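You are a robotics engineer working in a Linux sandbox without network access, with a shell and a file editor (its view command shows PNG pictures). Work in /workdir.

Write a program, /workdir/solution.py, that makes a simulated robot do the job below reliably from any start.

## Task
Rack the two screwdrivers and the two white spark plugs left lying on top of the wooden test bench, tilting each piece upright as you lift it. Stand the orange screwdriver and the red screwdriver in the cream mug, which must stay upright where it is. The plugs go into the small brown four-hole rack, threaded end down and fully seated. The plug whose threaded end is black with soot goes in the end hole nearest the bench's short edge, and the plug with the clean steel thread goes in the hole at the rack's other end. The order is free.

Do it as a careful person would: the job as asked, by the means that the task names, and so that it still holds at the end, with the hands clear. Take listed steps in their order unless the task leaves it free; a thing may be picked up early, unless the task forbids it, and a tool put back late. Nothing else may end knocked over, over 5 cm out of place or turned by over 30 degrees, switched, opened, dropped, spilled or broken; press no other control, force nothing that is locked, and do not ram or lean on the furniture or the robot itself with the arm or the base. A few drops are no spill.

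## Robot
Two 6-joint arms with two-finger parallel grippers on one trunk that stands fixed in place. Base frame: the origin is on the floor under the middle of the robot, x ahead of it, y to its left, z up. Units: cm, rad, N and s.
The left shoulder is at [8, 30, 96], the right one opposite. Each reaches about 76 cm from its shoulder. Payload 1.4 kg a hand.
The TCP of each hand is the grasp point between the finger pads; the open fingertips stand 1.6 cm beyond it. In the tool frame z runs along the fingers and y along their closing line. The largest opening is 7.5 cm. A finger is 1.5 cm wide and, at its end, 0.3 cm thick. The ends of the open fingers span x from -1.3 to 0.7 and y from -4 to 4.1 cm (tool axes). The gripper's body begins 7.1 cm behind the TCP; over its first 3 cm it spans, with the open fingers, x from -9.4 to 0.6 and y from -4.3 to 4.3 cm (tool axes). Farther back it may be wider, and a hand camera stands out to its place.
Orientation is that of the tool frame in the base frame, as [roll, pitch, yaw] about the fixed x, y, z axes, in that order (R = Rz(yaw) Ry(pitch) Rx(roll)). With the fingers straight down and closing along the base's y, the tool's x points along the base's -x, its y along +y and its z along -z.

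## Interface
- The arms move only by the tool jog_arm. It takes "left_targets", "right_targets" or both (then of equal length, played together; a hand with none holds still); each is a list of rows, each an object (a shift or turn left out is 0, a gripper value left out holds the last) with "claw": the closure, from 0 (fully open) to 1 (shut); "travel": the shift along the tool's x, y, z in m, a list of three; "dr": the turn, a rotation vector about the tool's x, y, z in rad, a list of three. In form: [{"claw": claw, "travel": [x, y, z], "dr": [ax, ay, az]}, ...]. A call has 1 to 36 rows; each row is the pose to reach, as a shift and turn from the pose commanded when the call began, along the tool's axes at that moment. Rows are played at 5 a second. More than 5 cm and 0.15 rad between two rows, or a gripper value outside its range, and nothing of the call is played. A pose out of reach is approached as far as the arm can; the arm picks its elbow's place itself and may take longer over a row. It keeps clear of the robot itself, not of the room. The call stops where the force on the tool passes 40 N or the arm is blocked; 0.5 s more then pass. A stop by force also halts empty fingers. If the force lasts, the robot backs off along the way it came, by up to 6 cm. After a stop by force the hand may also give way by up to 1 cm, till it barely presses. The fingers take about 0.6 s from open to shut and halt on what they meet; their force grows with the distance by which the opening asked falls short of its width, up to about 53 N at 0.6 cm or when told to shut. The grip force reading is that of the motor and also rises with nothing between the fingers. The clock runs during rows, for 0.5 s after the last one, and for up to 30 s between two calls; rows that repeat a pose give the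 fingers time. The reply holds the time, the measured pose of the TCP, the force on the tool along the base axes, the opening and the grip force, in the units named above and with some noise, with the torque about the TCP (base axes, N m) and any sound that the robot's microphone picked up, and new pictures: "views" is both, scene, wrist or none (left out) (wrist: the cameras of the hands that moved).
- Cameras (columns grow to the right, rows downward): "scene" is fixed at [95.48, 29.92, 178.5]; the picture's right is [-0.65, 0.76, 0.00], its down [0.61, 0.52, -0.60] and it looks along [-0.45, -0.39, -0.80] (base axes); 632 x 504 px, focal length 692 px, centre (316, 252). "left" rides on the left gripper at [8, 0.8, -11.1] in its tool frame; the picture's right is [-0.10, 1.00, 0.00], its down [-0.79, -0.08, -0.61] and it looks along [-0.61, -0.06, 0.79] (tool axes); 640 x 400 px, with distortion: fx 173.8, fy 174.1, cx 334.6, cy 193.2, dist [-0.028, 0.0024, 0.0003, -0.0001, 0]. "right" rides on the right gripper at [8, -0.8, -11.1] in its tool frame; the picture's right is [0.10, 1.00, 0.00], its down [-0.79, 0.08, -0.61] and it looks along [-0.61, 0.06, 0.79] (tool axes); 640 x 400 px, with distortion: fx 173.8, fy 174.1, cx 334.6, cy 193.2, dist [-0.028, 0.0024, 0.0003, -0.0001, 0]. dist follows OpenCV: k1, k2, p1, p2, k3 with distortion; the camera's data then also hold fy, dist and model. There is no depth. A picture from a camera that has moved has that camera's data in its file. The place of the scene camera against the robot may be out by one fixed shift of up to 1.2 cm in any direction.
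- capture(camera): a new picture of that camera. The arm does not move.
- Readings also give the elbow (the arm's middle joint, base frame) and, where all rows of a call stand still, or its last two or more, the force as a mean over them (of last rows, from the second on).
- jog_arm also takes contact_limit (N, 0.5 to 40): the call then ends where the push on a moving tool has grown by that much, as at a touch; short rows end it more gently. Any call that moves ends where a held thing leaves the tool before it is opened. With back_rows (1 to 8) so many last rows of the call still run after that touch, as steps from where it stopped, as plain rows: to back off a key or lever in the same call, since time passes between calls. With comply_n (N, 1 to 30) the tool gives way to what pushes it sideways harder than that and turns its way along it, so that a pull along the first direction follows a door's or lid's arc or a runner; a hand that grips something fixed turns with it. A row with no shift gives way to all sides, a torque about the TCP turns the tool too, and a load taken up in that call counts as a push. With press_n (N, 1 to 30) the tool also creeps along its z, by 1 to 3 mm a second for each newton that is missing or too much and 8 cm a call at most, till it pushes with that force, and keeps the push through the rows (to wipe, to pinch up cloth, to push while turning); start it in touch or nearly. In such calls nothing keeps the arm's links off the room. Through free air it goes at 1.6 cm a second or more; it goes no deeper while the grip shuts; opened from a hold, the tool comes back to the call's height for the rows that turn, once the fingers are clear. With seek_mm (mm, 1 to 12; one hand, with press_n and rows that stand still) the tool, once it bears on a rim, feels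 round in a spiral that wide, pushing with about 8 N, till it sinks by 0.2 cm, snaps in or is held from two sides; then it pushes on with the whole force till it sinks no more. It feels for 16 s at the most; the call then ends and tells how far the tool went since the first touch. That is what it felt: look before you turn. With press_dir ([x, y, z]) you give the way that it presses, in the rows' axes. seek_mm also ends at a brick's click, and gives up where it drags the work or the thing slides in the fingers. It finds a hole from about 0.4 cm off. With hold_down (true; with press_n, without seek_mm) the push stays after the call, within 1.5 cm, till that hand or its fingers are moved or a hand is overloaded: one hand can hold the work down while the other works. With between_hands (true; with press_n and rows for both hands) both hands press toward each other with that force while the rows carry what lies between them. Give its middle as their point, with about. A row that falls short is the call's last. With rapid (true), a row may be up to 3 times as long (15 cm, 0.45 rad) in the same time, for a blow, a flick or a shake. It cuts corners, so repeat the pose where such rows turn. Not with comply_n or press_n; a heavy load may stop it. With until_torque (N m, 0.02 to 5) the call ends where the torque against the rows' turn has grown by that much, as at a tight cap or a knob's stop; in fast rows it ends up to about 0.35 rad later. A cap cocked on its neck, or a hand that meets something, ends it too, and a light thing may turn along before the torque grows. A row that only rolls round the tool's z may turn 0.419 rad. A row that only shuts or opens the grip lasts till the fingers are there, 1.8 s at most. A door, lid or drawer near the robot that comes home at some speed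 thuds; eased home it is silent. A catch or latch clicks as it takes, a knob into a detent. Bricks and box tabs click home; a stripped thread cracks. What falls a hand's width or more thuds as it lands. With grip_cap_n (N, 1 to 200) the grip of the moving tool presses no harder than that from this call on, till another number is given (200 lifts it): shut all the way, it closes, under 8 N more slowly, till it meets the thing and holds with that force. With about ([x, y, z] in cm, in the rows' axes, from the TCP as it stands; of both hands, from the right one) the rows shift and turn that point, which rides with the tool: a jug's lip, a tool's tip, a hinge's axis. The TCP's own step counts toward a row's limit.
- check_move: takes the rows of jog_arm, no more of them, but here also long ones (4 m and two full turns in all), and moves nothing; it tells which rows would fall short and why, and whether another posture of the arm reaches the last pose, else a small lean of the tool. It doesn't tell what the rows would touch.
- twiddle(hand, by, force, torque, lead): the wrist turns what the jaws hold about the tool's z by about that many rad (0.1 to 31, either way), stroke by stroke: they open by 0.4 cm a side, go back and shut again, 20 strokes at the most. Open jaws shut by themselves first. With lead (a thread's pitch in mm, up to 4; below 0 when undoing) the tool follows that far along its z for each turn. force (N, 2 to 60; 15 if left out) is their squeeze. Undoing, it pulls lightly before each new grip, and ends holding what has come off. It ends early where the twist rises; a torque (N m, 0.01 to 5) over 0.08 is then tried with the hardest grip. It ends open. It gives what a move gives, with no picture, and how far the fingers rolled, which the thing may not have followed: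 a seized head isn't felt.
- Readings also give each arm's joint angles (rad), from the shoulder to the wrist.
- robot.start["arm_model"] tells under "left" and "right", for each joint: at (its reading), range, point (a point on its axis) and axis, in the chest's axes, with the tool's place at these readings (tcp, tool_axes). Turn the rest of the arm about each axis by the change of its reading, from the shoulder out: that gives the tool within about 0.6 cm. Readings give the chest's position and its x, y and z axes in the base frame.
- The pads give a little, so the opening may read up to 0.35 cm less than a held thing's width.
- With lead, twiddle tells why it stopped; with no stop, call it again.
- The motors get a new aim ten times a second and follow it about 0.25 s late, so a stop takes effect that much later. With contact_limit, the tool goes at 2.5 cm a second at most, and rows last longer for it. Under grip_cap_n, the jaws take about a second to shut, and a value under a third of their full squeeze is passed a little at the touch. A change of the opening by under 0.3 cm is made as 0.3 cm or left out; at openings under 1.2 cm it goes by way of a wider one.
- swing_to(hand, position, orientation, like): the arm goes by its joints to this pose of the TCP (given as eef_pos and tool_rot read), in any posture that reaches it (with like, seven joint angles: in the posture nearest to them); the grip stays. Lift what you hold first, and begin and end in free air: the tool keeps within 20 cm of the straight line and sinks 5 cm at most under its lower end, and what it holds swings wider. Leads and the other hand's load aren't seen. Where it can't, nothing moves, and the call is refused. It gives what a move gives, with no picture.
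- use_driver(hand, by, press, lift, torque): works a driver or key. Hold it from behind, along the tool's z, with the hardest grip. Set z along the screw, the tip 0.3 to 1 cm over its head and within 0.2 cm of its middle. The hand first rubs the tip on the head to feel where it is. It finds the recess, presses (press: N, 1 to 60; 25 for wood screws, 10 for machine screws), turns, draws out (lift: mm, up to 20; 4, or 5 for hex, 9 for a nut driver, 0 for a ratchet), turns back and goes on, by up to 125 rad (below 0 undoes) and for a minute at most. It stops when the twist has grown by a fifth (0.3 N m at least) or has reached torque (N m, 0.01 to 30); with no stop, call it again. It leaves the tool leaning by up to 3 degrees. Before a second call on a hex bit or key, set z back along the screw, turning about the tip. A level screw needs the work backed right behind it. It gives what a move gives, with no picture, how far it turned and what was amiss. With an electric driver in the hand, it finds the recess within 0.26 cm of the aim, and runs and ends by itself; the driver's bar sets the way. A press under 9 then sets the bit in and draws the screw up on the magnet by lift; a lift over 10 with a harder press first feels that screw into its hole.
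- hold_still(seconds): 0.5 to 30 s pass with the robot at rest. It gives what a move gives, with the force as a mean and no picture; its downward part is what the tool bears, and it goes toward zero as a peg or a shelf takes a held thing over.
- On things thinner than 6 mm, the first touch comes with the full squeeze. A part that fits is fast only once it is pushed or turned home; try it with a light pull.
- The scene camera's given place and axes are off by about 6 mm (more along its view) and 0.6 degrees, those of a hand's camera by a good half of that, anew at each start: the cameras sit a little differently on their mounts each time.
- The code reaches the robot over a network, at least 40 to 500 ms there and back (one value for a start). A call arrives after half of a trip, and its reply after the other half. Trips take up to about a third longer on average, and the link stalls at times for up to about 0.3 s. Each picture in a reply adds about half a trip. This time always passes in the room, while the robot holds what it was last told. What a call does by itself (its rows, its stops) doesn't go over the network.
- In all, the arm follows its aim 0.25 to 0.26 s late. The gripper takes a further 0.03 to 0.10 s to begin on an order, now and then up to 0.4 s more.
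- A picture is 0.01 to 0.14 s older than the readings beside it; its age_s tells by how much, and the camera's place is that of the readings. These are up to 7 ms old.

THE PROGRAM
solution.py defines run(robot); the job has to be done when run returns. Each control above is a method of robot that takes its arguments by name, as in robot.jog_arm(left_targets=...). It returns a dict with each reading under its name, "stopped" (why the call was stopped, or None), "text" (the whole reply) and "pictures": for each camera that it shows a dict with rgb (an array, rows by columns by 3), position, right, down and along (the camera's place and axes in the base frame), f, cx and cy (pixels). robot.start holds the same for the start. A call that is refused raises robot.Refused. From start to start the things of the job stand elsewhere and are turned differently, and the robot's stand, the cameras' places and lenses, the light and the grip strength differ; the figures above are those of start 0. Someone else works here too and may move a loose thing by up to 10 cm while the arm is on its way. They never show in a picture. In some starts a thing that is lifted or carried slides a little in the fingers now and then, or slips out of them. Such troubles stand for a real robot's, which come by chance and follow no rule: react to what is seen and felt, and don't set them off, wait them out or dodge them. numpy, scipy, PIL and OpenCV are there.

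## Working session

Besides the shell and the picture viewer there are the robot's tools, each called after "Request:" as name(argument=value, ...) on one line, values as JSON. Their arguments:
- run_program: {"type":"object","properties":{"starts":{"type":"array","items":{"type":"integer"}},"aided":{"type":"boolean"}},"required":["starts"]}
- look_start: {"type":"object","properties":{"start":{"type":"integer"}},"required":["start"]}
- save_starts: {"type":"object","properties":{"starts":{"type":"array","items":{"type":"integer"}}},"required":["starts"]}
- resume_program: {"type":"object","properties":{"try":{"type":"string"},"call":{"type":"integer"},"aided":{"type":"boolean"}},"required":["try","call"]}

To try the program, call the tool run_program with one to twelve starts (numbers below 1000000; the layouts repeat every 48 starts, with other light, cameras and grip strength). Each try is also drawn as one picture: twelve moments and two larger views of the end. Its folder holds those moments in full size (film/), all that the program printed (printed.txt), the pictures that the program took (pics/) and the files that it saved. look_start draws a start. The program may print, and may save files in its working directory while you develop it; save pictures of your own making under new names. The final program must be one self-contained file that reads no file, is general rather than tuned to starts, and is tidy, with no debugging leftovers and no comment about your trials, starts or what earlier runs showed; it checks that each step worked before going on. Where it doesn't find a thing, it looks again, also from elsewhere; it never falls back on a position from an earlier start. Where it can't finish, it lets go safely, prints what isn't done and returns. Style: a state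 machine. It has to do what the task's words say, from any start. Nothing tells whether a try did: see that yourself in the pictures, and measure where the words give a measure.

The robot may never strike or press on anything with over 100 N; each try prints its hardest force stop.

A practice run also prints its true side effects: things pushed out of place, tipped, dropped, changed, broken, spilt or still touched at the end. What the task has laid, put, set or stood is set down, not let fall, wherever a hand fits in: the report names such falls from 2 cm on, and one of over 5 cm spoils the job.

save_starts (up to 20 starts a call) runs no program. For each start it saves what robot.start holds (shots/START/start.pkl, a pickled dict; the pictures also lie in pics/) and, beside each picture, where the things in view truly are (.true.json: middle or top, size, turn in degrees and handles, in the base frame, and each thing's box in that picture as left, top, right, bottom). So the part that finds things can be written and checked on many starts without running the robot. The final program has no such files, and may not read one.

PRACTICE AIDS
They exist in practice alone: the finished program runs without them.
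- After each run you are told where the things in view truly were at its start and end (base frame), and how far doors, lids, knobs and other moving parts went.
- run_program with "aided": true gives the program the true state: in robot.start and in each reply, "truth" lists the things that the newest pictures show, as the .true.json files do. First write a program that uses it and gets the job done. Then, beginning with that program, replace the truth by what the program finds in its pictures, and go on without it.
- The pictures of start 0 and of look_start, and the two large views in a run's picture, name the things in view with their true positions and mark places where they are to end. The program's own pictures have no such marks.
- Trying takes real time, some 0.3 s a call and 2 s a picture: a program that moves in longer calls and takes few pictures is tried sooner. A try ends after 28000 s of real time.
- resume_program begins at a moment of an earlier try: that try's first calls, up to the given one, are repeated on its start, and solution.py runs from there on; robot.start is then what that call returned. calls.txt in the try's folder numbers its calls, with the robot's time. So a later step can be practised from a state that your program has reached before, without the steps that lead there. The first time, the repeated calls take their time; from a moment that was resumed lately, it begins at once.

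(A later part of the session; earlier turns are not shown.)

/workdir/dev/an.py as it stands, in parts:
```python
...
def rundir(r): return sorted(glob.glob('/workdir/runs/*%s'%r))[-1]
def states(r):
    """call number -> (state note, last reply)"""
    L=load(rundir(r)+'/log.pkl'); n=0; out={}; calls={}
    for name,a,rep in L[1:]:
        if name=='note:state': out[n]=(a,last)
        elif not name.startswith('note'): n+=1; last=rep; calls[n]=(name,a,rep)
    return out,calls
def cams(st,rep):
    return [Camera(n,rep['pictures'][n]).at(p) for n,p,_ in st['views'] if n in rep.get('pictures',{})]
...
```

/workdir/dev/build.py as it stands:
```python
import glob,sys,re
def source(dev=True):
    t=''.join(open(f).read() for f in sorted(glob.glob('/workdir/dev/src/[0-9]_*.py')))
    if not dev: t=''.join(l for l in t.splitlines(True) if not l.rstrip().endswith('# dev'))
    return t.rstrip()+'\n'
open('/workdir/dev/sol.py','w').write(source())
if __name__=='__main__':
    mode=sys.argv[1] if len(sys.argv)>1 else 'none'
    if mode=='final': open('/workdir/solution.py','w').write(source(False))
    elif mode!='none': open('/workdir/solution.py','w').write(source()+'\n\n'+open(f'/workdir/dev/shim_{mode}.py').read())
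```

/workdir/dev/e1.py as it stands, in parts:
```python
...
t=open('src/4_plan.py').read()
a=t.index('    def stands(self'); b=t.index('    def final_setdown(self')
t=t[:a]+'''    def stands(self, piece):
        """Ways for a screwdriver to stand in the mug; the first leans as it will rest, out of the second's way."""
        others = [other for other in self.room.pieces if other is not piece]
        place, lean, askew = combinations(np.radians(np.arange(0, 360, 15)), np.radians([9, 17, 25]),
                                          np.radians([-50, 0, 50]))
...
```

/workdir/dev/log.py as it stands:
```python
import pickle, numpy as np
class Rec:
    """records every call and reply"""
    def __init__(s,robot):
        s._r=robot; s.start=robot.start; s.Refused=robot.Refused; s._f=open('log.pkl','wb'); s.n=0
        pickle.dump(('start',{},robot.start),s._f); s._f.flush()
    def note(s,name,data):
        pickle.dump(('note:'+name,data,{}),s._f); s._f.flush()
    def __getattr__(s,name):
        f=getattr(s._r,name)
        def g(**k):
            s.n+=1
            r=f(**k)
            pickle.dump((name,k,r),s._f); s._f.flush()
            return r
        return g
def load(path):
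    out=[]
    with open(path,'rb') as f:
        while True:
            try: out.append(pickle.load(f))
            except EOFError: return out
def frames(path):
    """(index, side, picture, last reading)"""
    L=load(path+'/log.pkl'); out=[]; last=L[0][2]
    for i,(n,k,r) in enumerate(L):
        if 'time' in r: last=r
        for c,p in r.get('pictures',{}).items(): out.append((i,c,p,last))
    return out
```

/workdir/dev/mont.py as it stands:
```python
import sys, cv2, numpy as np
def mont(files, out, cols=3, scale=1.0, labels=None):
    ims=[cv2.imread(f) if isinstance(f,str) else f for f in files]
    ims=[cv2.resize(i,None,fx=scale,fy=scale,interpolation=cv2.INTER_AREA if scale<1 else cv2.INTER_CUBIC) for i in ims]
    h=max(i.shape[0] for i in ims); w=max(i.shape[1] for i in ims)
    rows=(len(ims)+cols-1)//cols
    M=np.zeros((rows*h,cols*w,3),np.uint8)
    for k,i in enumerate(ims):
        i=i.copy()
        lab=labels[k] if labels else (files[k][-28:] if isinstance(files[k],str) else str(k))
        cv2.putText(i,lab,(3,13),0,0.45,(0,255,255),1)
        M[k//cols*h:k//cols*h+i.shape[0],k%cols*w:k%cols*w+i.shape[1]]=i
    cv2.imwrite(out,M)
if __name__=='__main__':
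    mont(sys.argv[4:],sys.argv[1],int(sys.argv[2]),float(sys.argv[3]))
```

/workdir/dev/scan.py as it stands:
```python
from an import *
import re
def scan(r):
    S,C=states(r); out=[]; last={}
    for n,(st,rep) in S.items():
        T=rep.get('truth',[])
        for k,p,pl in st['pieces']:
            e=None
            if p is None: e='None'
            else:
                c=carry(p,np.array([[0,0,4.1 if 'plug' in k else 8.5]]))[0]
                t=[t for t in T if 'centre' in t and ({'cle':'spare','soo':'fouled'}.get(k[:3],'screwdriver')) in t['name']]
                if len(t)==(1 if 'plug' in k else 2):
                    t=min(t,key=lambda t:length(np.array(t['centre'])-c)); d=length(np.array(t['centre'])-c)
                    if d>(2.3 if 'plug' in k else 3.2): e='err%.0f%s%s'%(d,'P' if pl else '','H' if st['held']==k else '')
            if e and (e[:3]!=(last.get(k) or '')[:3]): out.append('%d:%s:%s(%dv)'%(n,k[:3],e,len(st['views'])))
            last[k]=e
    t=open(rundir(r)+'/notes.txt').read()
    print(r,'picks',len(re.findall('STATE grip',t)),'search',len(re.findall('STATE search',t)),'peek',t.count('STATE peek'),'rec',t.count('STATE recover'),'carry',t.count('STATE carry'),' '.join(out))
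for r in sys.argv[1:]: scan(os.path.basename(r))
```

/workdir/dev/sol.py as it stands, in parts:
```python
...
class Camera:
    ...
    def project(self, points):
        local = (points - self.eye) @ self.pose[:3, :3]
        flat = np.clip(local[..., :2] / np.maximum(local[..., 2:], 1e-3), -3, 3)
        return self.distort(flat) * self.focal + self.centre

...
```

```bash
cd /workdir/dev; cat src/6_bench.py src/7_job.py
```

```text
# ----------------------------------------------------------------------------------------------
# Keeping track of the bench
# ----------------------------------------------------------------------------------------------

RACK_SEEN, MUG_SEEN, MUG_MOVED = 0.4, 0.35, 0.5
SOOT_SHADE = -0.68
MOST_TILT = np.radians(12)


def reversed_pose(kind, pose):
    """A lying piece's pose turned end for end about its coloured part."""
    return lying(kind, carry(pose, kind.middle * UP[None])[0], heading(pose[:3, 2]))


def apart(piece, one, other):
    """How far the ends of a piece are apart in two poses."""
    ends = piece.kind.body[[0, -1], :3]
    return length(carry(one, ends) - carry(other, ends)).max()


class Bench:
    """What the pictures have told of the rack, the mug and the pieces."""

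    def __init__(self):
        self.rack = self.rim = self.held = None
        self.handle, self.mug_shown = 0.0, False
        self.pieces = [Piece("orange screwdriver", SCREWDRIVER, DRIVERS[ORANGE]),
                       Piece("red screwdriver", SCREWDRIVER, DRIVERS[RED]),
                       Piece("clean plug", SPARK_PLUG, PLUG, hole=3), Piece("sooty plug", SPARK_PLUG, PLUG, hole=0)]

    def room(self, bare=False):
        loose = [piece for piece in self.pieces if piece.pose is not None and piece is not self.held]
        return Room(self.rack, self.rim, self.handle, [] if bare else loose)

    def cover(self, *looked_for):
        """Spheres over everything that stands on the bench or is held, but for these."""
        hitch = carry(self.rack, np.array([(*FIXTURES["hitch ball"][0], BENCH - SLEEVE_TOP)]))
        cover = {"hitch ball": balls(hitch + np.outer([2.5, 5.0, 8.0], UP), [2.2, 2.2, 2.9]),
                 "rack": balls(carry(self.rack, HOLES) - 1.2 * UP, 1.6)}
        if self.rim is not None:
            lip = self.rim + 3.4 * level(np.arange(14) * np.pi / 7) - 0.5 * UP
            cover["mug"] = np.r_[balls(self.rim - np.outer([3.4, 6.0, 8.0], UP), [4.0, 4.0, 3.9]), balls(lip, 1.1),
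                                 balls(handle_points(self.rim, self.handle), 1.2)]
        for piece in self.pieces:
            if piece.pose is not None and (piece.placed or piece is self.held):
                cover[piece.name] = piece.spheres(piece.pose)
        return np.concatenate([spheres for name, spheres in cover.items() if name not in looked_for])

    def hiding(self, views, *looked_for):
        return [view.behind(self.cover(*looked_for)) for view in views]

    def update(self, views, wanted):
        """Follow the mug, and the wanted pieces along with any that look the same."""
        self.follow_mug(views)
        for shape in dict.fromkeys(piece.shape for piece in wanted):
            pieces = [piece for piece in self.pieces if piece.shape is shape and piece is not self.held]
            self.follow_pieces(self.hiding(views, *[piece.name for piece in pieces]), pieces)

    def find_rack(self, views):
        """The rack is screwed down, so it is measured once; all four holes have to show."""
        guesses = [search_rack(view) for view in views[:3]]
        guesses += [shifted(guesses[0], step * HOLE_PITCH * guesses[0][:3, 0]) for step in (-1, 1)]
        fits = [fit_rack(views, guess) for guess in guesses]
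        rack, quality = max(fits, key=lambda found: found[1])
        note("rack", rack[:3, 3], [quality for _, quality in fits])  # dev
        if quality > RACK_SEEN:
            self.rack = rack

    def follow_mug(self, views):
        """Measure the mug anew; it takes a clear sight of it elsewhere to believe that it has been moved."""
        views = self.hiding(views, "mug")
        centres = GRID[::2, ::2].reshape(-1, 3) + MUG_HEIGHT * UP
        if self.rim is not None:
            centres = centres[length(centres - self.rim) < 13]
        empty = Room(self.rack, None, 0.0, [])
        foot = balls(centres - (MUG_HEIGHT - 1) * UP, 2.5)
        centres = centres[(empty.clearance(foot[:, None]) > 0) & (empty.inside_edges(centres) > 0)]
        fits = [fit_mug(views, search_mug(view, centres)) for view in views[:3]]
        if self.rim is not None:
            rim, quality = fit_mug(views, self.rim, 0.3)
            fits.append((rim, quality + 0.1))
        rim, quality = max(fits, key=lambda found: found[1])
        note("mug", rim, [quality for _, quality in fits])  # dev
        moved = self.rim is not None and length(rim - self.rim) > 1.2
        self.mug_shown = quality > (MUG_MOVED if moved else MUG_SEEN)
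        if not self.mug_shown:
            return
        if moved or self.rim is None:
            self.handle = handle_heading(views, rim)
        for piece in self.pieces:
            if moved and piece.placed and piece.hole is None:
                piece.pose = shifted(piece.pose, rim - self.rim)
        self.rim = rim

    def spots(self, piece, view, height):
        """Free places at a height over the bench where the view shows a piece's colour."""
        empty = self.room(bare=True)
        spots = colour_spots(view, piece.shape.colour, BENCH + height, piece.kind.middle / 8)
        free = empty.clearance(balls(spots, 0.0)[:, None], ["rack"]) > -1.0
        return spots[free & (empty.inside_edges(spots) > -2)][:8]

    def lying_guesses(self, piece, view):
        """A few poses in which a piece may lie on the bench, each also turned end for end."""
        kind, spots = piece.kind, self.spots(piece, view, piece.kind.rest)
        spot, turn, along = combinations(np.arange(len(spots)), np.radians(np.arange(0, 360, 10)),
                                         np.array([-0.15, 0.0, 0.15]) * kind.middle)
        poses = search(piece.shape, view, lying(kind, spots[spot] + along[:, None] * level(turn), turn), 3)
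        return poses + [reversed_pose(kind, pose) for pose in poses]

    def seats(self):
        """A plug's pose in each of the rack's holes."""
        return frame(carry(self.rack, HOLES) - (SLEEVE_TOP - HOLE_FLOOR) * UP, UP, level(0.0))

    def standing_guesses(self, piece, view):
        """A few poses in which a plug may stand in the rack or on the bench, or a screwdriver lean in the mug."""
        if piece.hole is not None:
            feet = np.concatenate([self.spots(piece, view, height) - height * UP for height in (4.8, 5.6, 6.4)])
            feet = feet[self.room(bare=True).clearance(balls(feet, 0.0)[:, None]) > 0]
            return [*self.seats(), *search(piece.shape, view, frame(feet, UP, level(0.0)), 2)]
        if self.rim is None:
            return []
        place, back, aside = combinations(np.radians(np.arange(0, 360, 15)), [1.2, 2.8], [-1.5, 0.0, 1.5])
        tip = (self.rim - (MUG_HEIGHT - MUG_FLOOR) * UP - back[:, None] * level(place)
               + aside[:, None] * level(place + np.pi / 2))
        return search(piece.shape, view, frame(tip, self.rim + 2.0 * level(place) - tip, level(place)), 2)

    def refine(self, piece, views, pose, slack=1.0):
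        """Fit a piece that lies or stands; heights are only trusted to two or more views."""
        if is_lying(pose):
            pose, quality = fit(piece.shape, views, pose, piece.kind.middle, slack * np.array([0, 0.6, 0.7, 0.1, 0]))
            return pose, quality - 0.3 * ramp(self.room(bare=True).clearance(piece.spheres(pose)), -1.8, -2.6)
        if piece.hole is None:
            spread = slack * np.array([0.5, 0.5, 0.3 * (len(views) > 1), 0.1, 0.1])
            return fit(piece.shape, views, pose, piece.kind.middle, spread, in_sight=0.37)
        if pose[2, 3] < BENCH + 0.5:
            return fit(piece.shape, views, pose, 0.0, slack * np.array([0.6, 0.6, 0.0, 0.0, 0.0]))
        seat = min(self.seats(), key=lambda seat: apart(piece, seat, pose))
        pose, quality = fit(piece.shape, views, seat, 1.4, (0.1, 0.1, 0.0, 0.2, 0.2))
        likely = 0.25 * ramp(quality, 0.5, 0.7) * (pose[2, 2] > np.cos(MOST_TILT))
        return pose, quality + likely if shows_insulator(views, pose) else 0.0

    def sightings(self, views, pieces, known):
        """Fitted poses and their qualities: at the known places, and wherever else a view suggests one."""
        model, fits = pieces[0], []
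        for pose in known:
            pose, quality = self.refine(model, views, pose, 0.6)
            fits.append((pose, quality + 0.15 * (quality > 0.5)))
        handled = any(piece.tries for piece in pieces)
        for view in views:
            for pose in (self.standing_guesses(model, view) if handled else []) + self.lying_guesses(model, view):
                if all(quality < 0.8 or apart(model, pose, fitted) > 2.0 for fitted, quality in fits):
                    fits.append(self.refine(model, views, pose))
        note(model.shape.colour, [(np.round(pose[:3, 3], 1).tolist(), round(quality, 2)) for pose, quality in fits if quality > 0.4])  # dev
        return [(pose, quality) for pose, quality in fits if quality > model.kind.seen]

    def follow_pieces(self, views, pieces):
        """Find the pieces of one shape anew; one that no view can see is left where it was."""
        model, known = pieces[0], [piece.pose for piece in pieces if piece.pose is not None]

        def overlaps(pose, others):
            """Whether every camera that sees this pose has one of the others in the same line of sight."""
            middle = carry(pose, model.kind.middle * UP[None])[0]
            eyes = [view.camera.eye for view in [view for view in views if view.clear(middle)] or views]
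            bodies = np.concatenate([NOTHING] + [model.spheres(other) + [0, 0, 0, 0.4] for other in others])
            return not any(unblocked(eye, 2 * middle - eye, bodies) for eye in eyes)

        def belief(sighting):
            """A screwdriver that was let go in the mug is likelier to stand there than to lie behind it."""
            return sighting[1] + 0.25 * (model.hole is None and model.placed and not is_lying(sighting[0]))

        distinct = []
        for pose, quality in sorted(self.sightings(views, pieces, known), key=belief, reverse=True):
            if not overlaps(pose, [other for other, _ in distinct]):
                distinct = [other for other in distinct if quality < 0.9 or not overlaps(other[0], [pose])]
                distinct.append((pose, quality))
        lost = len(known) < len(pieces) and all(self.in_plain_sight(model, pose, views) for pose in known)
        found = [(pose, quality + (0.15 + 0.35 * ramp(quality, 0.75, 1.0)) * overlaps(pose, known))
                 for pose, quality in distinct if lost or quality > 0.8 or overlaps(pose, known)]
        self.assign(views, pieces, [pose for pose, _ in sorted(found, key=lambda found: -found[1])[:len(pieces)]])

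    def assign(self, views, pieces, found):
        """Tell which piece is which, by the soot on the plugs' threads and by where each was."""
        shades = [self.shade(views, pose) if pieces[0].hole is not None else None for pose in found]
        note("shades", shades) if pieces[0].hole is not None else 0  # dev

        def doubt(piece, index):
            if index >= len(found):
                return 0.0
            expected = self.seats()[piece.hole or 0] if piece.pose is None else piece.pose
            moved = min(apart(piece, expected, found[index]), 15.0)
            sootiness = 0.0 if shades[index] is None else SOOT_SHADE - shades[index]
            stayed = piece.placed and moved < 2.0
            return moved / 40 + (sootiness if piece.hole else -sootiness) - 2.0 * stayed

        order = min(itertools.permutations(range(len(pieces))), key=lambda order: sum(map(doubt, pieces, order)))
        views = [view.behind(np.concatenate([NOTHING, *map(pieces[0].spheres, found)])) for view in views]
        for piece, index in zip(pieces, order):
            if index < len(found):
                piece.pose = found[index]
            elif piece.pose is not None and self.in_plain_sight(piece, piece.pose, views):
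                piece.pose = None
            piece.placed = piece.pose is not None and not piece.in_the_way and self.is_home(piece)

    @staticmethod
    def in_plain_sight(piece, pose, views):
        return any(view.pixel_size(pose[:3, 3]) < 0.2 and piece.shape.visible(view, pose).sum() > 0.6 for view in views)

    @staticmethod
    def shade(views, pose):
        """A plug's thread shade in the view that shows it largest, or None."""
        shades = [thread_shade(view, pose) for view in sorted(views, key=lambda view: view.pixel_size(pose[:3, 3]))]
        return next((shade for shade in shades if shade is not None), None)

    def is_home(self, piece):
        tip = piece.pose[:3, 3]
        if is_lying(piece.pose):
            return False
        if piece.hole is None:
            mouth = tip + piece.pose[:3, 2] * (self.rim[2] - tip[2]) / piece.pose[2, 2]
            return length(mouth - self.rim) < MUG_BORE and tip[2] < BENCH + MUG_FLOOR + 2.5
        seat = carry(self.rack, HOLES)[piece.hole]
        return length((tip - seat)[:2]) < SLEEVE_RADIUS and piece.pose[2, 2] > np.cos(MOST_TILT)


# ----------------------------------------------------------------------------------------------
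# The state machine
# ----------------------------------------------------------------------------------------------

class State(Enum):
    CLEAR = "clear"
    SURVEY = "survey"
    LOOK = "look"
    SEARCH = "search"
    CHOOSE = "choose"
    APPROACH = "approach"
    GRIP = "grip"
    CARRY = "carry"
    ALIGN = "align"
    PEEK = "peek"
    LOWER = "lower"
    RELEASE = "release"
    RECOVER = "recover"
    FINISH = "finish"


# Postures high above the bench from which a hand camera overlooks it.
TOUR = np.array([[0.05, 0.1, 1.3, 1.35, 1.57, 0.0], [0.1, 0.45, 0.85, 1.35, 1.57, 1.5],
                 [0.0, 0.45, 0.85, 1.35, 1.57, -1.5], [0.1, 0.3, 1.3, 0.6, 1.57, 0.0], [0.0, 0.3, 1.1, 1.2, 1.2, 0.5]])
SWIVEL, SHOULDER_UP = np.eye(6)[0], -np.eye(6)[1]
TOURS = {"right": TOUR + 0.35 * SWIVEL, "left": TOUR + 0.55 * SWIVEL}
MOST_STEPS, MOST_TRIES, MOST_SURVEYS, MOST_SEARCHES, MOST_STOPS = 400, 12, 3, 4, 6


def camera_mount(start, side):
    """A hand camera's stated pose in the tool frame."""
    turn = Rotation.from_euler("xyz", start[side + "_tool_rot"]).as_matrix()
    return np.linalg.inv(pose_of(turn, np.array(start[side + "_eef_pos"]))) @ Camera(side, start["pictures"][side]).pose


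def held_pose(tool, pose):
    """A piece's pose in the tool frame once the fingers have centred it."""
    inside = np.linalg.inv(tool) @ pose
    return frame(inside[:3, 3] * [1, 0, 1], inside[:3, 2] * [1, 0, 1], UP)


class Job:
    """Each state is a method that acts, checks the outcome and returns the next state."""

    def __init__(self, robot):
        self.robot, self.bench = robot, Bench()
        self.arms = {side: Arm(robot, side) for side in SIDES}
        self.arm = self.arms["right"]
        self.calibration, self.wood = None, {}
        self.piece = self.grasp = self.hold = self.setdown = self.origin = None
        self.surveys = self.searches = self.dead_ends = self.misses = self.stops = 0
< truncated lines 276-354 >
...e, self.arm.q, goal, opening, load)[1:])

    def glide(self, tool, pace, free=True):
        """Move the working hand straight to a pose nearby; returns the readings that it should give."""
        start = self.tool()
        count = 1 + int(length(tool[:3, 3] - start[:3, 3]) / 2.5)
        shares = np.linspace(0, 1, count + 1)[1:, None]
        path = self.joints(pose_of(turn_of(shares * rotvec_of(tool[:3, :3] @ start[:3, :3].T)) @ start[:3, :3],
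                                   start[:3, 3] + shares * (tool[:3, 3] - start[:3, 3])))
        self.arm.follow(path, pace, free)
        return path[-1]

    def park(self):
        if length(self.arm.q - PARKED) > 0.1:
            self.travel(PARKED)
            self.arm.swing(PARKED)

    def withdraw(self):
        """Open the hand and take it straight off whatever is between its fingers."""
        self.arm.set_opening(max(self.arm.opening, self.piece.kind.openings[0]))
        self.bench.held, self.arm.weight = None, 0.0
        self.arm.follow(self.planner().way_out(self.arm.side, self.arm.q, self.arm.opening), 1.5)

    def above_piece(self):
        pose = self.piece.pose
        return shifted(pose @ self.grasp.on_piece, -HOVER * pose[:3, :3] @ self.grasp.inward)

    def above_setdown(self):
        return shifted(self.setdown.pose, self.setdown.back) @ np.linalg.inv(self.hold)

    def way_back(self):
        """A setdown with the hand where it took the piece, or higher if the piece now hangs lower."""
        tool, lift = self.origin
        sunk = max(BENCH - 0.3 - lowest(self.piece.spheres(tool @ self.hold)), 0.0)
        return Setdown(0.0, shifted(tool @ self.hold, sunk * UP), lift, self.grasp.opening, False)

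    def target(self):
        """The point that the place of letting go is tied to."""
        if not self.setdown.final:
            return np.zeros(3)
        return self.bench.rim if self.piece.hole is None else carry(self.bench.rack, HOLES)[self.piece.hole]

    def seating(self):
        """Whether a plug is on its way into its hole."""
        return self.setdown.final and self.piece.hole is not None

    def shortfall(self):
        """How far the held piece is above where it is to be let go."""
        return (self.tool() @ self.hold)[2, 3] - self.setdown.pose[2, 3]

    def descend(self):
        """Come down in stages, each correcting the last; a plug caught on its shoulder is worked around."""
        stages = [share * self.setdown.back for share in (0.7, 0.35, 0.0, 0.0)]
        stages += list(0.3 * level(2.4 * np.arange(5 if self.seating() else 1)))
        correction = np.zeros(3)
        for stage in stages:
            goal = shifted(self.setdown.pose, stage)
            self.glide(shifted(goal, correction) @ np.linalg.inv(self.hold), 0.7, free=False)
            error = (goal - self.tool() @ self.hold)[:3, 3]
            note("sunk", stage, -error)  # dev
            if error[2] < -1.8 or self.shortfall() < 0.15:
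                return
            correction = np.clip(correction + 0.8 * error, [-1.0, -1.0, -0.6], [1.0, 1.0, 0.3])

    # States

    def clear(self):
        """Lift the hands and take them out of the scene camera's view."""
        self.surveys += 1
        if self.surveys > MOST_SURVEYS:
            return State.FINISH
        if self.surveys == 1:
            rows = [{"travel": [0.01 * step, 0.0, -0.03 * step]} for step in range(1, 5)]
            self.robot.jog_arm(left_targets=rows, right_targets=rows)
        for arm in self.arms.values():
            arm.swing(PARKED)
        return State.SURVEY

    def survey(self):
        """Calibrate both arms on a tour over the bench and find everything; a repeat looks from elsewhere."""
        shots = [(self.arm.pictures("scene")[0], self.readings())]
        self.calibration = Calibration(shots[0][0], {side: camera_mount(self.robot.start, side) for side in SIDES})
        matches = []
        for side, arm in self.arms.items():
            taken, tour = [], TOURS[side] + 0.1 * (self.surveys - 1) * SWIVEL
            for posture in tour:
                arm.follow([posture])
                taken.append((arm.pictures("wrist")[0], self.readings()))
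            arm.follow([tour[0], PARKED])
            self.calibration.see_fingers([camera for camera, _ in taken])
            matches.append(sum(self.calibration.see_bench(camera, readings[side]) for camera, readings in taken))
            self.wood[side] = wood_colour([camera.at(self.calibration.camera_pose(side, readings[side])[0])
                                           for camera, readings in taken])
            shots += taken
        note("matches", matches)  # dev
        if min(matches) < 2:
            return State.CLEAR
        self.calibration.freeze_scene()
        self.wood["scene"] = wood_colour([shots[0][0]])
        views = [self.view(*shot) for shot in shots[:1] + shots[2:4] + shots[7:9]]
        self.bench.find_rack(views)
        if self.bench.rack is None:
            return State.CLEAR
        self.bench.update(views, self.bench.pieces)
        snapshot(self, views)  # dev
        return State.LOOK

    def look(self):
        """With the hands out of the way, see where everything is and what is done."""
        self.park()
        views = [self.view(self.arm.pictures("scene")[0], self.readings())]
        self.bench.update(views, self.bench.pieces)
        snapshot(self, views)  # dev
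        if all(piece.placed for piece in self.bench.pieces):
            return State.FINISH
        missing = self.bench.rim is None or any(piece.pose is None for piece in self.bench.pieces)
        return State.SEARCH if missing and self.searches < MOST_SEARCHES else State.CHOOSE

    def search(self):
        """Look for what is missing with a hand camera, from several places."""
        self.arm = self.arms[SIDES[self.searches % 2]]
        self.searches += 1
        for posture in TOURS[self.arm.side]:
            self.travel(posture)
            self.observe(*self.bench.pieces)
            if self.bench.rim is not None and all(piece.pose is not None for piece in self.bench.pieces):
                break
        return State.LOOK

    def choose(self):
        """Pick the next piece: screwdrivers first and the near plug last, unless that is awkward."""
        planner, options = self.planner(), []
        for piece, delay in zip(self.bench.pieces, (0, 0, 15, 30)):
            wanted = piece.pose is not None and not piece.placed and piece.tries < MOST_TRIES
            if wanted and (piece.hole is not None or self.bench.rim is not None) and all(
                    cost > delay for cost, _, _ in options):
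                grasp = planner.grasp(piece)
                if grasp:
                    options.append((grasp.cost + delay, piece, grasp))
        if not options:
            self.dead_ends += 1
            return {1: State.LOOK, 2: State.SEARCH}.get(self.dead_ends) or self.make_room(planner)
        self.dead_ends = 0
        _, self.piece, self.grasp = min(options, key=lambda option: option[0])
        note("grasp", self.piece.name, self.grasp.side, self.grasp.cost, self.grasp.on_piece[:3, 2], self.grasp.on_piece[:3, 3], self.grasp.opening)  # dev
        self.piece.tries += 1
        if self.grasp.side != self.arm.side:
            self.park()
            self.arm = self.arms[self.grasp.side]
        return State.APPROACH

    def make_room(self, planner):
        """Where one screwdriver bars the other's way into the mug, have it stood anew."""
        done, left = sorted(self.bench.pieces[:2], key=lambda piece: not piece.placed)
        if not done.placed or left.placed or left.pose is None or max(done.tries, left.tries) >= MOST_TRIES:
            return State.FINISH
        if planner.final_grips(left) or not planner.grasp(done):
            return State.FINISH
        done.placed, done.in_the_way = False, True
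        done.tries += 3
        return State.CHOOSE

    def approach(self):
        """Bring the open hand over the piece, looking twice in case it has been moved."""
        planned = self.piece.pose
        self.arm.set_opening(self.grasp.opening)
        for height in (0.1, 0.0):
            goal = self.joints(self.above_piece()) + height * SHOULDER_UP
            self.travel(goal) if height else self.arm.follow([goal], 2.0)
            self.observe(self.piece)
            if self.piece.pose is None:
                return State.LOOK
            if self.piece.placed or apart(self.piece, planned, self.piece.pose) > 1.0:
                return State.CHOOSE
        return State.GRIP

    def grip(self):
        """Come down on the piece, shut the fingers and lift it."""
        piece, hover = self.piece, self.above_piece()
        if length(hover[:3, 3] - self.tool()[:3, 3]) > 0.3:
            self.glide(hover, 1.5)
        tool = piece.pose @ self.grasp.on_piece
        self.arm.settle(self.glide(tool, 1.0), PAD, 0.18)
        self.arm.set_opening(0.0)
        note("width", self.arm.width)  # dev
        if piece.kind.widths[0] < self.arm.width < piece.kind.widths[1]:
            self.bench.held, self.hold, self.arm.weight = piece, held_pose(self.tool(), piece.pose), piece.kind.weight
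            lift = piece.pose[:3, :3] @ self.grasp.lift
            self.origin, self.peeked = (self.tool(), lift), False
            self.misses, self.gripped_width, piece.in_the_way = 0, self.arm.width, False
            self.glide(shifted(tool, lift), 1.5)
            self.observe()
        if not self.holding():
            print(f"missed the {piece.name}")
            return State.RECOVER
        return State.CARRY

    def carry(self):
        """Take the piece to above its place, or to where it can be gripped anew."""
        piece, side, planner = self.piece, self.arm.side, self.planner()
        on_piece = np.linalg.inv(self.hold)
        self.setdown = planner.final_setdown(piece, side, on_piece)
        if self.grasp.direct and not np.isfinite(self.setdown.cost):
            self.setdown = self.planner(leeway=1.0).final_setdown(piece, side, on_piece)
        if self.setdown.cost > 25 or self.misses > 2:
            relay = planner.relay_setdown(piece, side, on_piece, planner.relays(piece, planner.final_grips(piece)))
            if relay.cost < (np.inf if self.misses > 2 else self.setdown.cost):
                self.setdown = relay
        if not np.isfinite(self.setdown.cost) or self.misses > 4:
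            self.setdown = self.way_back()
        note("setdown", self.setdown.final, self.setdown.cost, self.setdown.pose[:3, 3], self.setdown.pose[:3, 2])  # dev
        self.travel(self.joints(self.above_setdown()) + 0.05 * SHOULDER_UP)
        return State.ALIGN

    def align(self):
        """Bring the piece's tip right over its place, by sight."""
        piece, planned = self.piece, self.hold
        tolerance = 0.2 if self.seating() else 0.5
        for _ in range(5):
            before = self.target()
            self.observe()
            if not self.holding():
                print(f"the {piece.name} has slipped out")
                return State.RECOVER
            if self.grip_changed():
                print(f"the {piece.name} has shifted in the fingers")
                self.misses, self.gripped_width = max(self.misses, 3), self.arm.width
                return State.CARRY
            if self.setdown.final and not (self.seating() or self.bench.mug_shown or self.peeked):
                return State.PEEK
            shift = self.target() - before
            if apart(piece, planned, self.hold) > 1.5 or length(shift) > 1.0:
                return State.CARRY
            self.setdown.pose = shifted(self.setdown.pose, shift)
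            off = piece.pose[:3, 3] - self.setdown.pose[:3, 3] - self.setdown.back
            note("off", off)  # dev
            if length(off[:2]) < tolerance and abs(off[2]) < 0.6:
                break
            self.arm.settle(self.glide(self.above_setdown(), 1.5), self.hold[:3, 3], tolerance)
        return State.LOWER

    def peek(self):
        """The arm hides the mug from both cameras: swing it aside to see that the mug is still there."""
        self.peeked = True
        self.travel(self.arm.q + 0.15 * SHOULDER_UP + 0.3 * SWIVEL)
        self.observe()
        return State.CARRY if self.holding() else State.RECOVER

    def lower(self):
        """Lower the piece into its place, and check that it got all the way down."""
        piece = self.piece
        self.descend()
        if not self.holding():
            return State.RECOVER
        piece.pose, short = self.tool() @ self.hold, self.shortfall()
        note("short", piece.pose[:3, 3] - self.setdown.pose[:3, 3])  # dev
        if short < (0.3 if self.seating() else 1.3) or not self.setdown.final or self.misses > 5:
            return State.RELEASE
        print(f"the {piece.name} stopped {short:.1f} cm short")
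        self.misses += 1
        self.glide(self.above_setdown(), 1.5)
        return State.ALIGN if self.misses < 3 else State.CARRY

    def release(self):
        """Let go, back off and see how the piece has come to rest."""
        piece = self.piece
        self.arm.set_opening(*np.linspace(self.arm.width + 0.3, self.setdown.opening, 4))
        piece.placed = self.setdown.final
        if is_lying(piece.pose):
            middle = carry(piece.pose, piece.kind.middle * UP[None])[0]
            piece.pose = lying(piece.kind, middle, heading(-piece.pose[:3, 2]))
        self.withdraw()
        self.observe(piece)
        return State.LOOK

    def recover(self):
        """After a miss, a slip or a stop: go on with the piece if it is still held, or start afresh."""
        if self.stops > 1:
            self.arm.swing(folded(self.arm.q, 0.8) + 0.12 * SHOULDER_UP)
        if self.holding():
            self.misses += 1
            self.arm.follow([self.arm.q + 0.05 * SHOULDER_UP], 1.5)
            return State.CARRY if self.misses < 9 else State.FINISH
        if self.bench.held:
            self.piece.pose = None
        if self.piece:
            self.withdraw()
        return State.LOOK

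    def finish(self):
        """Put back what is still in the hand, take the hand away and tell what is not done."""
        try:
            if self.bench.held:
                self.setdown = self.way_back()
                self.travel(self.joints(self.above_setdown()))
                self.glide(self.setdown.pose @ np.linalg.inv(self.hold), 0.7, free=False)
                self.withdraw()
            if self.bench.rack is not None:
                self.park()
        except (Stopped, self.robot.Refused) as trouble:
            print(f"finish was interrupted: {trouble}")
            self.robot.jog_arm(**{self.arm.side + "_targets": [{"claw": 0.0}] * 3})
        undone = [piece.name for piece in self.bench.pieces if not piece.placed]
        print("Not done: " + ", ".join(undone) if undone else "All four pieces are in place.")


def run(robot):
    Job(robot).run()
```

```bash
cd /workdir; sed -n 205,222p runs/022_start90/notes.txt | cut -c1-400; sed -n 432,470p runs/022_start90/notes.txt | cut -c1-500; ls runs/022_start90/pics | tail -20; cat dev/t_stand.py | head -40; cat dev/an.py | head -60
```

```text
120 sunk [-0. -0.  0.] [ 0.21 -0.2   0.25]
121 sunk [0.3 0.  0. ] [0.06 0.11 0.22]
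121 short [0.36 0.11 0.22]
121 STATE release red screwdriver right
125 bench None [-0.02  0.21  0.1 ] [-0.04  0.05 -0.13]
125 mug [ 80.2  -11.56  95.5 ] [0.59 0.61 0.74]
125 0 [[[82.50 -10.30 87.40] 0.91] [[82.70 -15.20 88.10] 0.62] [[39.00 -40.30 87.30] 0.48] [[39.00 -40.30 87.30] 0.48] [[82.20 -10.90 86.50] 0.86]]
125 cpu 60.87 [[ora [81.  -8.4 87.3] True] [red [ 82.5 -10.3  87.4] True] [cle [56.6  2.8 87. ] False] [soo [44.6  4.9 87. ] False]]
125 STATE look red screwdriver right
128 mug [ 80.21 -11.5   95.5 ] [0.67 0.77]
128 1 [[[81.10 -8.10 87.50] 0.77] [[81.10 -8.00 87.20] 0.63] [[79.50 -13.20 86.90] 0.79] [[78.70 -18.70 87.30] 0.83]]
128 0 [[[82.40 -10.10 87.40] 0.96] [[80.40 -15.80 87.80] 0.68] [[39.20 -40.80 87.30] 0.42] [[35.00 -16.30 87.30] 0.40] [[35.00 -16.30 87.30] 0.40] [[39.20 -40.80 87.30] 0.42]]
128 2 [[[56.60 2.80 87.00] 1.07] [[44.60 5.00 87.00] 1.16] [[56.60 -5.00 87.00] 0.67] [[43.90 -4.60 87.00] 0.59] [[56.10 -6.10 87.00] 0.64]]
128 shades [-0.97 -0.23]
128 cpu 62.17 [[ora [ 78.7 -18.7  87.3] False] [red [ 82.4 -10.1  87.4] True] [cle [56.6  2.8 87. ] False] [soo [44.6  5.  87. ] False]]
128 STATE choose red screwdriver right
128 grasp clean plug right 13.85 [ 0.78  0.22 -0.59] [-1.11 -0.32  4.33] 3.00
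128 STATE approach clean plug right
231 STATE look sooty plug right
235 mug [ 80.21 -11.49  95.5 ] [0.54 0.64]
235 1 [[[78.70 -18.70 87.30] 0.97] [[81.10 -8.10 87.20] 0.56] [[79.50 -13.40 87.00] 0.79]]
235 0 [[[82.40 -10.30 87.40] 1.06] [[82.20 -9.20 87.40] 0.83] [[80.40 -15.80 87.80] 0.68]]
235 2 [[[64.30 16.70 87.20] 1.08] [[49.30 16.90 87.20] 1.15] [[61.30 10.90 87.00] 0.43] [[49.50 17.10 87.00] 0.41] [[44.30 9.30 87.00] 0.48]]
235 shades [None None]
235 cpu 118.28 [[ora [ 78.7 -18.7  87.3] False] [red [ 82.4 -10.3  87.4] True] [cle [64.3 16.7 87.2] True] [soo [49.3 16.9 87.2] True]]
235 STATE choose sooty plug right
235 STATE look sooty plug right
236 mug [ 80.21 -11.49  95.5 ] [0.54 0.64]
236 1 [[[78.70 -18.70 87.30] 0.97] [[81.10 -8.10 87.20] 0.56] [[79.50 -13.50 87.10] 0.78]]
236 0 [[[82.30 -10.70 87.30] 1.06] [[82.20 -9.00 87.50] 0.83] [[80.30 -15.80 87.80] 0.67] [[39.20 -41.30 87.30] 0.41] [[35.00 -16.30 87.30] 0.41] [[35.00 -16.30 87.30] 0.41] [[39.20 -41.30 87.30] 0.41]]
236 2 [[[64.30 16.80 87.20] 1.07] [[49.30 16.90 87.20] 1.15] [[61.30 10.90 87.00] 0.44] [[49.50 17.10 87.00] 0.41] [[44.30 9.20 87.00] 0.49]]
236 shades [None None]
236 cpu 120.28 [[ora [ 78.7 -18.7  87.3] False] [red [ 82.3 -10.7  87.3] True] [cle [64.3 16.8 87.2] True] [soo [49.3 16.9 87.2] True]]
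236 STATE choose sooty plug right
236 STATE search sooty plug right
238 bench [0.77 24.87] [-0.02  0.11 -0.16] [-0.1  -0.01  0.05]
238 mug [ 80.21 -11.5   95.5 ] [0.54 0.07 0.64]
238 1 [[[78.70 -18.70 87.30] 0.97] [[81.10 -8.30 87.00] 0.56] [[79.50 -13.20 87.00] 0.79]]
238 0 [[[82.30 -11.00 87.20] 1.06] [[82.50 -9.90 86.80] 0.87] [[82.90 -14.40 87.60] 0.72]]
238 2 [[[64.30 16.70 87.20] 1.08] [[49.30 16.90 87.20] 1.15] [[61.30 10.80 87.00] 0.43] [[49.50 17.10 87.00] 0.41]]
238 shades [None None]
238 cpu 123.73 [[ora [ 78.7 -18.7  87.3] False] [red [ 82.3 -11.   87.2] True] [cle [64.3 16.7 87.2] True] [soo [49.3 16.9 87.2] True]]
238 STATE look sooty plug right
241 mug [ 80.21 -11.49  95.5 ] [0.54 0.64]
241 1 [[[78.70 -18.70 87.30] 0.97] [[81.10 -8.00 87.20] 0.56] [[79.50 -13.20 87.00] 0.79]]
241 0 [[[82.30 -11.20 87.20] 1.06] [[82.20 -9.10 87.40] 0.82] [[80.30 -15.80 87.80] 0.68]]
241 2 [[[64.30 16.70 87.20] 1.08] [[49.30 16.90 87.20] 1.15] [[61.30 10.80 87.00] 0.43] [[49.50 17.10 87.00] 0.41] [[44.20 9.20 87.00] 0.49]]
241 shades [None None]
241 cpu 124.76 [[ora [ 78.7 -18.7  87.3] False] [red [ 82.3 -11.2  87.2] True] [cle [64.3 16.7 87.2] True] [soo [49.3 16.9 87.2] True]]
241 STATE choose sooty plug right
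235_scene.json
235_scene.png
237_right.json
237_right.png
237_scene.json
237_scene.png
245_right.json
245_right.png
245_scene.json
245_scene.png
249_scene.json
249_scene.png
250_scene.json
250_scene.png
252_right.json
252_right.png
252_scene.json
252_scene.png
255_scene.json
255_scene.png
import sys; sys.path.insert(0,'/workdir/dev')
from an import *
import sol
sol.note=lambda *a: None
def views_of(st,rep):
    views=[]
    for nm,pose,bl in st['views']:
        if nm in rep.get('pictures',{}):
            v=View(Camera(nm,rep['pictures'][nm]).at(pose),st['wood'][nm]); v.blockers=bl; views.append(v)
    return views
def bench_of(st):
    b=Bench(); b.rack=st['rack']; b.rim=st['rim']; b.handle=st['handle']
    for p,(k,pose,pl) in zip(b.pieces,st['pieces']): p.pose=pose; p.placed=pl; p.tries=1
    return b
if __name__=='__main__':
  for r in sys.argv[1:]:
    S,C=states(r); last=None
    for n,(st,rep) in S.items():
        if len(st['views'])!=1 or st['held']: continue
        T=[t for t in rep['truth'] if 'screw' in t['name']]
        key=str([np.round(t['centre']) for t in T])
        if key==last: continue
        last=key
        b=bench_of(st); views=views_of(st,rep); out=[]
        for p in b.pieces[:2]:
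            vs=b.hiding(views,p.name)
            st_=[b.refine(p,vs,q) for q in search(p.shape,vs[0],b.standing_poses(p),2)]
            ly=search(p.shape,vs[0],b.lying_poses(p,vs[0]),2); ly+=[reversed_pose(p.kind,q) for q in ly]
            ly=[b.refine(p,vs,q) for q in ly]
            sb=max(st_,key=lambda f:f[1],default=(None,0))
            out.append('%s %s stand %.2f (seen %.2f raw %.2f) lie %.2f'%(p.name[:3],'IN ' if p.placed else '   ',sb[1],0 if sb[0] is None else p.shape.visible(vs[0],sb[0]).sum(),0 if sb[0] is None else p.shape.quality(vs[0],sb[0],p.shape.visible(vs[0],sb[0])),max([f[1] for f in ly],default=0)))
        print(r,n,sum(t['centre'][2]>90 for t in T),' | '.join(out))
import sys,glob,os,cv2,numpy as np,pickle
sys.path.insert(0,'/workdir/dev')
import build
from sol import *
from log import load
from mont import mont
np.set_printoptions(suppress=True,linewidth=200,precision=2,legacy='1.25')
def rundir(r): return sorted(glob.glob('/workdir/runs/*%s'%r))[-1]
def states(r):
    """call number -> (state note, last reply)"""
    L=load(rundir(r)+'/log.pkl'); n=0; out={}; calls={}
    for name,a,rep in L[1:]:
        if name=='note:state': out[n]=(a,last)
        elif not name.startswith('note'): n+=1; last=rep; calls[n]=(name,a,rep)
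    return out,calls
def cams(st,rep):
    return [Camera(n,rep['pictures'][n]).at(p) for n,p,_ in st['views'] if n in rep.get('pictures',{})]
def crops(r,ns,piece=None,size=240,span=14,raw=False):
    S,_=states(r); ims=[];lab=[]
    for n in ns:
        st,rep=S[n]; name=piece or st['held']; pose=[p for k,p,_ in st['pieces'] if k.startswith(name)][0]
        mid=carry(pose,np.array([[0,0,4. if 'screw' not in [k for k,_,_ in st['pieces'] if k.startswith(name)][0] else 9.]]))[0]
        for c in cams(st,rep):
            px=c.project(mid); half=span/2*c.focal[0]/((mid-c.eye)@c.pose[:3,2])
            if raw: im=np.ascontiguousarray(c.rgb[...,::-1].astype(np.uint8)); k=1
            else: im=cv2.imread(rundir(r)+'/snap/%03d_%s.jpg'%(n,c.name)); k=2
            U,V=np.meshgrid(np.linspace(-half,half,size),np.linspace(-half,half,size))
            ims.append(cv2.remap(im,((np.dstack([U,V])+px)*k+(k-1)/2).astype(np.float32),None,cv2.INTER_CUBIC)); lab.append('%d %s'%(n,c.name))
    return ims,lab
def vs_truth(r,ns=None,key='plug'):
    S,_=states(r)
    for n,(st,rep) in S.items():
        if ns and n not in ns: continue
        T=rep.get('truth',[])
        for k,p,pl in st['pieces']:
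            if p is None or (st['held']!=k and not ns) or key not in k: continue
            c=carry(p,np.array([[0,0,4.1 if 'plug' in k else 8.5]]))[0]
            t=[t for t in T if 'centre' in t and ({'cle':'spare','soo':'fouled'}.get(k[:3],'screwdriver')) in t['name']]
            if t:
                t=min(t,key=lambda t:length(np.array(t['centre'])-c)); print(n,k[:6],'mine',c,'tilt %.0f'%np.degrees(np.arccos(p[2,2])),'| true-mine',np.array(t['centre'])-c,'tilt',t.get('tilt'),'size',t['size'],t.get('foot_top_z'))
```

```bash
cd /workdir/dev; sed -n 48,135p src/7_job.py; python scan.py ../runs/022_* 2>&1 | tail -50
```

```text
        self.arm = self.arms["right"]
        self.calibration, self.wood = None, {}
        self.piece = self.grasp = self.hold = self.setdown = self.origin = None
        self.surveys = self.searches = self.dead_ends = self.misses = self.stops = 0
        self.gripped_width, self.peeked = 0.0, False

    def run(self):
        state = State.CLEAR
        for _ in range(MOST_STEPS):
            if state is State.FINISH or self.stops > MOST_STOPS:
                break
            note("STATE", state.value, self.piece and self.piece.name, self.arm.side)  # dev
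            try:
                state = getattr(self, state.value)()
                self.stops = 0
            except (Stopped, self.robot.Refused) as trouble:
                print(f"{state.value} was interrupted: {trouble}")
                self.stops += 1
                state = State.RECOVER if self.bench.rack is not None else State.CLEAR
        self.finish()

    # Helpers

    def planner(self, leeway=0.0):
        return Planner(self.calibration, self.bench.room(), self.bench.rim, leeway)

    def tool(self):
        return self.calibration.chain(self.arm.side, self.arm.q)[0]

    def joints(self, tool):
        return self.calibration.joints(self.arm.side, tool)

    def holding(self):
        return self.bench.held is not None and self.arm.width > 0.2

    def grip_changed(self):
        return abs(self.arm.width - self.gripped_width) > 0.4 * self.piece.kind.slack

    def view(self, camera, readings):
        """A picture, placed and with both arms in the way, given their readings at the time."""
        pose = (self.calibration.scene_pose() if camera.name == "scene"
                else self.calibration.camera_pose(camera.name, readings[camera.name])[0])
        view = View(camera.at(pose), self.wood[camera.name])
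        for side, q in readings.items():
            tool, points, _ = self.calibration.chain(side, q)
            fingers = finger_spheres(self.arms[side].width)
            fingers[:, 3] = np.maximum(fingers[:, 3], 0.3 - 0.2 * fingers[:, 2]) + 0.1
            view = view.behind(np.r_[arm_spheres(tool, points), moved_spheres(tool, fingers)])
        return view

    def readings(self):
        return {side: arm.q for side, arm in self.arms.items()}

    def observe(self, *pieces):
        """Look with the scene camera and the working hand's; follow the holders, the load and these pieces."""
        cameras = sorted(self.arm.pictures("both"), key=lambda camera: camera.name != "scene")
        for camera in cameras[1:]:
            self.calibration.map.last = None  # dev
            self.calibration.see_bench(camera, self.arm.q, self.bench.cover())
            note("bench", self.calibration.map.last, np.degrees(self.calibration.innovation[:3]), self.calibration.innovation[3:])  # dev
        views = [self.view(camera, self.readings()) for camera in cameras]
        if self.holding():
            self.follow_held(views)
        self.bench.update(views, pieces)
        snapshot(self, views)  # dev

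    def follow_held(self, views):
        """See whether the piece has slid or swung in the fingers."""
        piece, tool = self.piece, self.tool()
        views, pivot = self.bench.hiding(views, piece.name), dot(PAD - self.hold[:3, 3], self.hold[:3, 2])
        pose = fit_held(piece.shape, views, tool @ self.hold, pivot)
        if self.grip_changed():
            pose = fit_swung(piece.shape, views, tool @ self.hold, pose, pivot)
        note("held", (np.linalg.inv(tool @ self.hold) @ pose)[:3, 3], apart(piece, pose, tool @ self.hold))  # dev
        if apart(piece, pose, tool @ self.hold) > piece.kind.slack:
            self.hold = np.linalg.inv(tool) @ pose
        piece.pose = tool @ self.hold

    def travel(self, goal):
        """Move the working arm to a posture by a clear route."""
        load = self.piece.spheres(self.hold) if self.bench.held else NOTHING
        opening = self.arm.width if self.bench.held else self.arm.opening
        self.arm.follow(self.planner().route(self.arm.side, self.arm.q, goal, opening, load)[1:])

    def glide(self, tool, pace, free=True):
        """Move the working hand straight to a pose nearby; returns the readings that it should give."""
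        start = self.tool()
        count = 1 + int(length(tool[:3, 3] - start[:3, 3]) / 2.5)
022_start120 picks 7 search 0 peek 0 rec 1 carry 6 
022_start82 picks 10 search 0 peek 0 rec 2 carry 10 
022_start83 picks 5 search 0 peek 0 rec 0 carry 5 
022_start84 picks 6 search 0 peek 0 rec 0 carry 6 133:soo:None(2v)
022_start85 picks 5 search 0 peek 0 rec 0 carry 5 
022_start87 picks 9 search 0 peek 0 rec 3 carry 7 
022_start88 picks 8 search 0 peek 0 rec 2 carry 6 
022_start89 picks 6 search 0 peek 0 rec 1 carry 6 
022_start90 picks 8 search 1 peek 0 rec 0 carry 8 128:ora:err17(1v)
022_start91 picks 6 search 0 peek 0 rec 0 carry 6 
022_start92 picks 9 search 0 peek 0 rec 1 carry 8 
022_start93 picks 7 search 0 peek 0 rec 0 carry 7 
```

```bash
cd /workdir/dev; cat > t90.py <<'E'
from t_stand import *
S,C=states('022_start90')
ims=[]
for n in (77,128,235):
    st,rep=S[n]
    print(n,[(t['name'],t['centre'],t.get('tilt')) for t in rep['truth'] if 'screw' in t['name'] or 'mug' in t['name']])
    c=cams(st,rep)[0]; px=c.project(np.array([80.,-12,95]))
    im=np.ascontiguousarray(c.rgb[...,::-1].astype(np.uint8))
    U,V=np.meshgrid(np.linspace(-75,75,450),np.linspace(-75,75,450))
    ims.append(cv2.remap(im,(np.dstack([U,V])+px).astype(np.float32),None,cv2.INTER_CUBIC))
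    im=cv2.imread(rundir('022_start90')+'/snap/%03d_scene.jpg'%n)
    ims.append(cv2.remap(im,((np.dstack([U,V])+px)*2+.5).astype(np.float32),None,cv2.INTER_CUBIC))
cv2.imwrite('/tmp/a.png',np.vstack([np.hstack(ims[0::2]),np.hstack(ims[1::2])]))
E
python t90.py; cat t_reg.py
```

```text
77 [('short screwdriver', [79.6, -11.9, 94.2], 119), ('mug', [80.1, -12.8, 90.7], 0), ('short screwdriver', [55.9, -16.4, 87.3], 0)]
128 [('short screwdriver', [79.4, -11.7, 94.3], 119), ('mug', [80.1, -12.8, 90.7], 0), ('short screwdriver', [81.9, -12.4, 94.8], 99)]
235 [('short screwdriver', [79.4, -11.7, 94.3], 119), ('mug', [80.1, -12.8, 90.7], 0), ('short screwdriver', [81.9, -12.4, 94.8], 99)]
"""Re-run the tracker on every logged look, from the belief just before, and compare with the truth."""
from t_stand import *
import re
def err(k,p,T):
    if p is None: return 'None'
    c=carry(p,np.array([[0,0,4.1 if 'plug' in k else 8.5]]))[0]
    t=[t for t in T if 'centre' in t and ({'cle':'spare','soo':'fouled'}.get(k[:3],'screwdriver')) in t['name']]
    if len(t)!=(1 if 'plug' in k else 2): return None
    d=min(length(np.array(x['centre'])-c) for x in t)
    return 'err%.0f'%d if d>(2.3 if 'plug' in k else 3.2) else None
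for r in sys.argv[1:]:
    r=os.path.basename(r); S,C=states(r); prev=None; out=[]; cnt=0
    cur={}; state=None
    for l in open(rundir(r)+'/notes.txt'):
        m=re.match(r'(\d+) STATE (\w+) (\w+)',l)
        if m: state=(m.group(2),m.group(3))
        m=re.match(r'(\d+) cpu',l)
        if m: cur[int(m.group(1))]=state
    for n,(st,rep) in S.items():
        s,who=cur[n]; T=rep.get('truth',[])
        if prev is not None and not st['held'] and s in('approach','look','search','release'):
            b=bench_of(st if s=='release' or prev['held'] else prev); views=views_of(st,rep)
            ok=all(err(p.name,p.pose,prevT) in (None,'None') for p in b.pieces) or s=='release'
            if ok:
                want=[p for p in b.pieces if s in('look','search') or p.name.startswith(who)]
                b.update(views,want); cnt+=1
                for p,(k,old,pl) in zip(b.pieces,st['pieces']):
                    e=err(k,p.pose,T); e0=err(k,old,T)
                    if e or e0 or pl!=p.placed: out.append('%d %s %s new:%s/%d old:%s/%d'%(n,s,k[:3],e,p.placed,e0,pl))
        prev=st; prevT=T
    print(r,cnt,'; '.join(out),flush=True)
```

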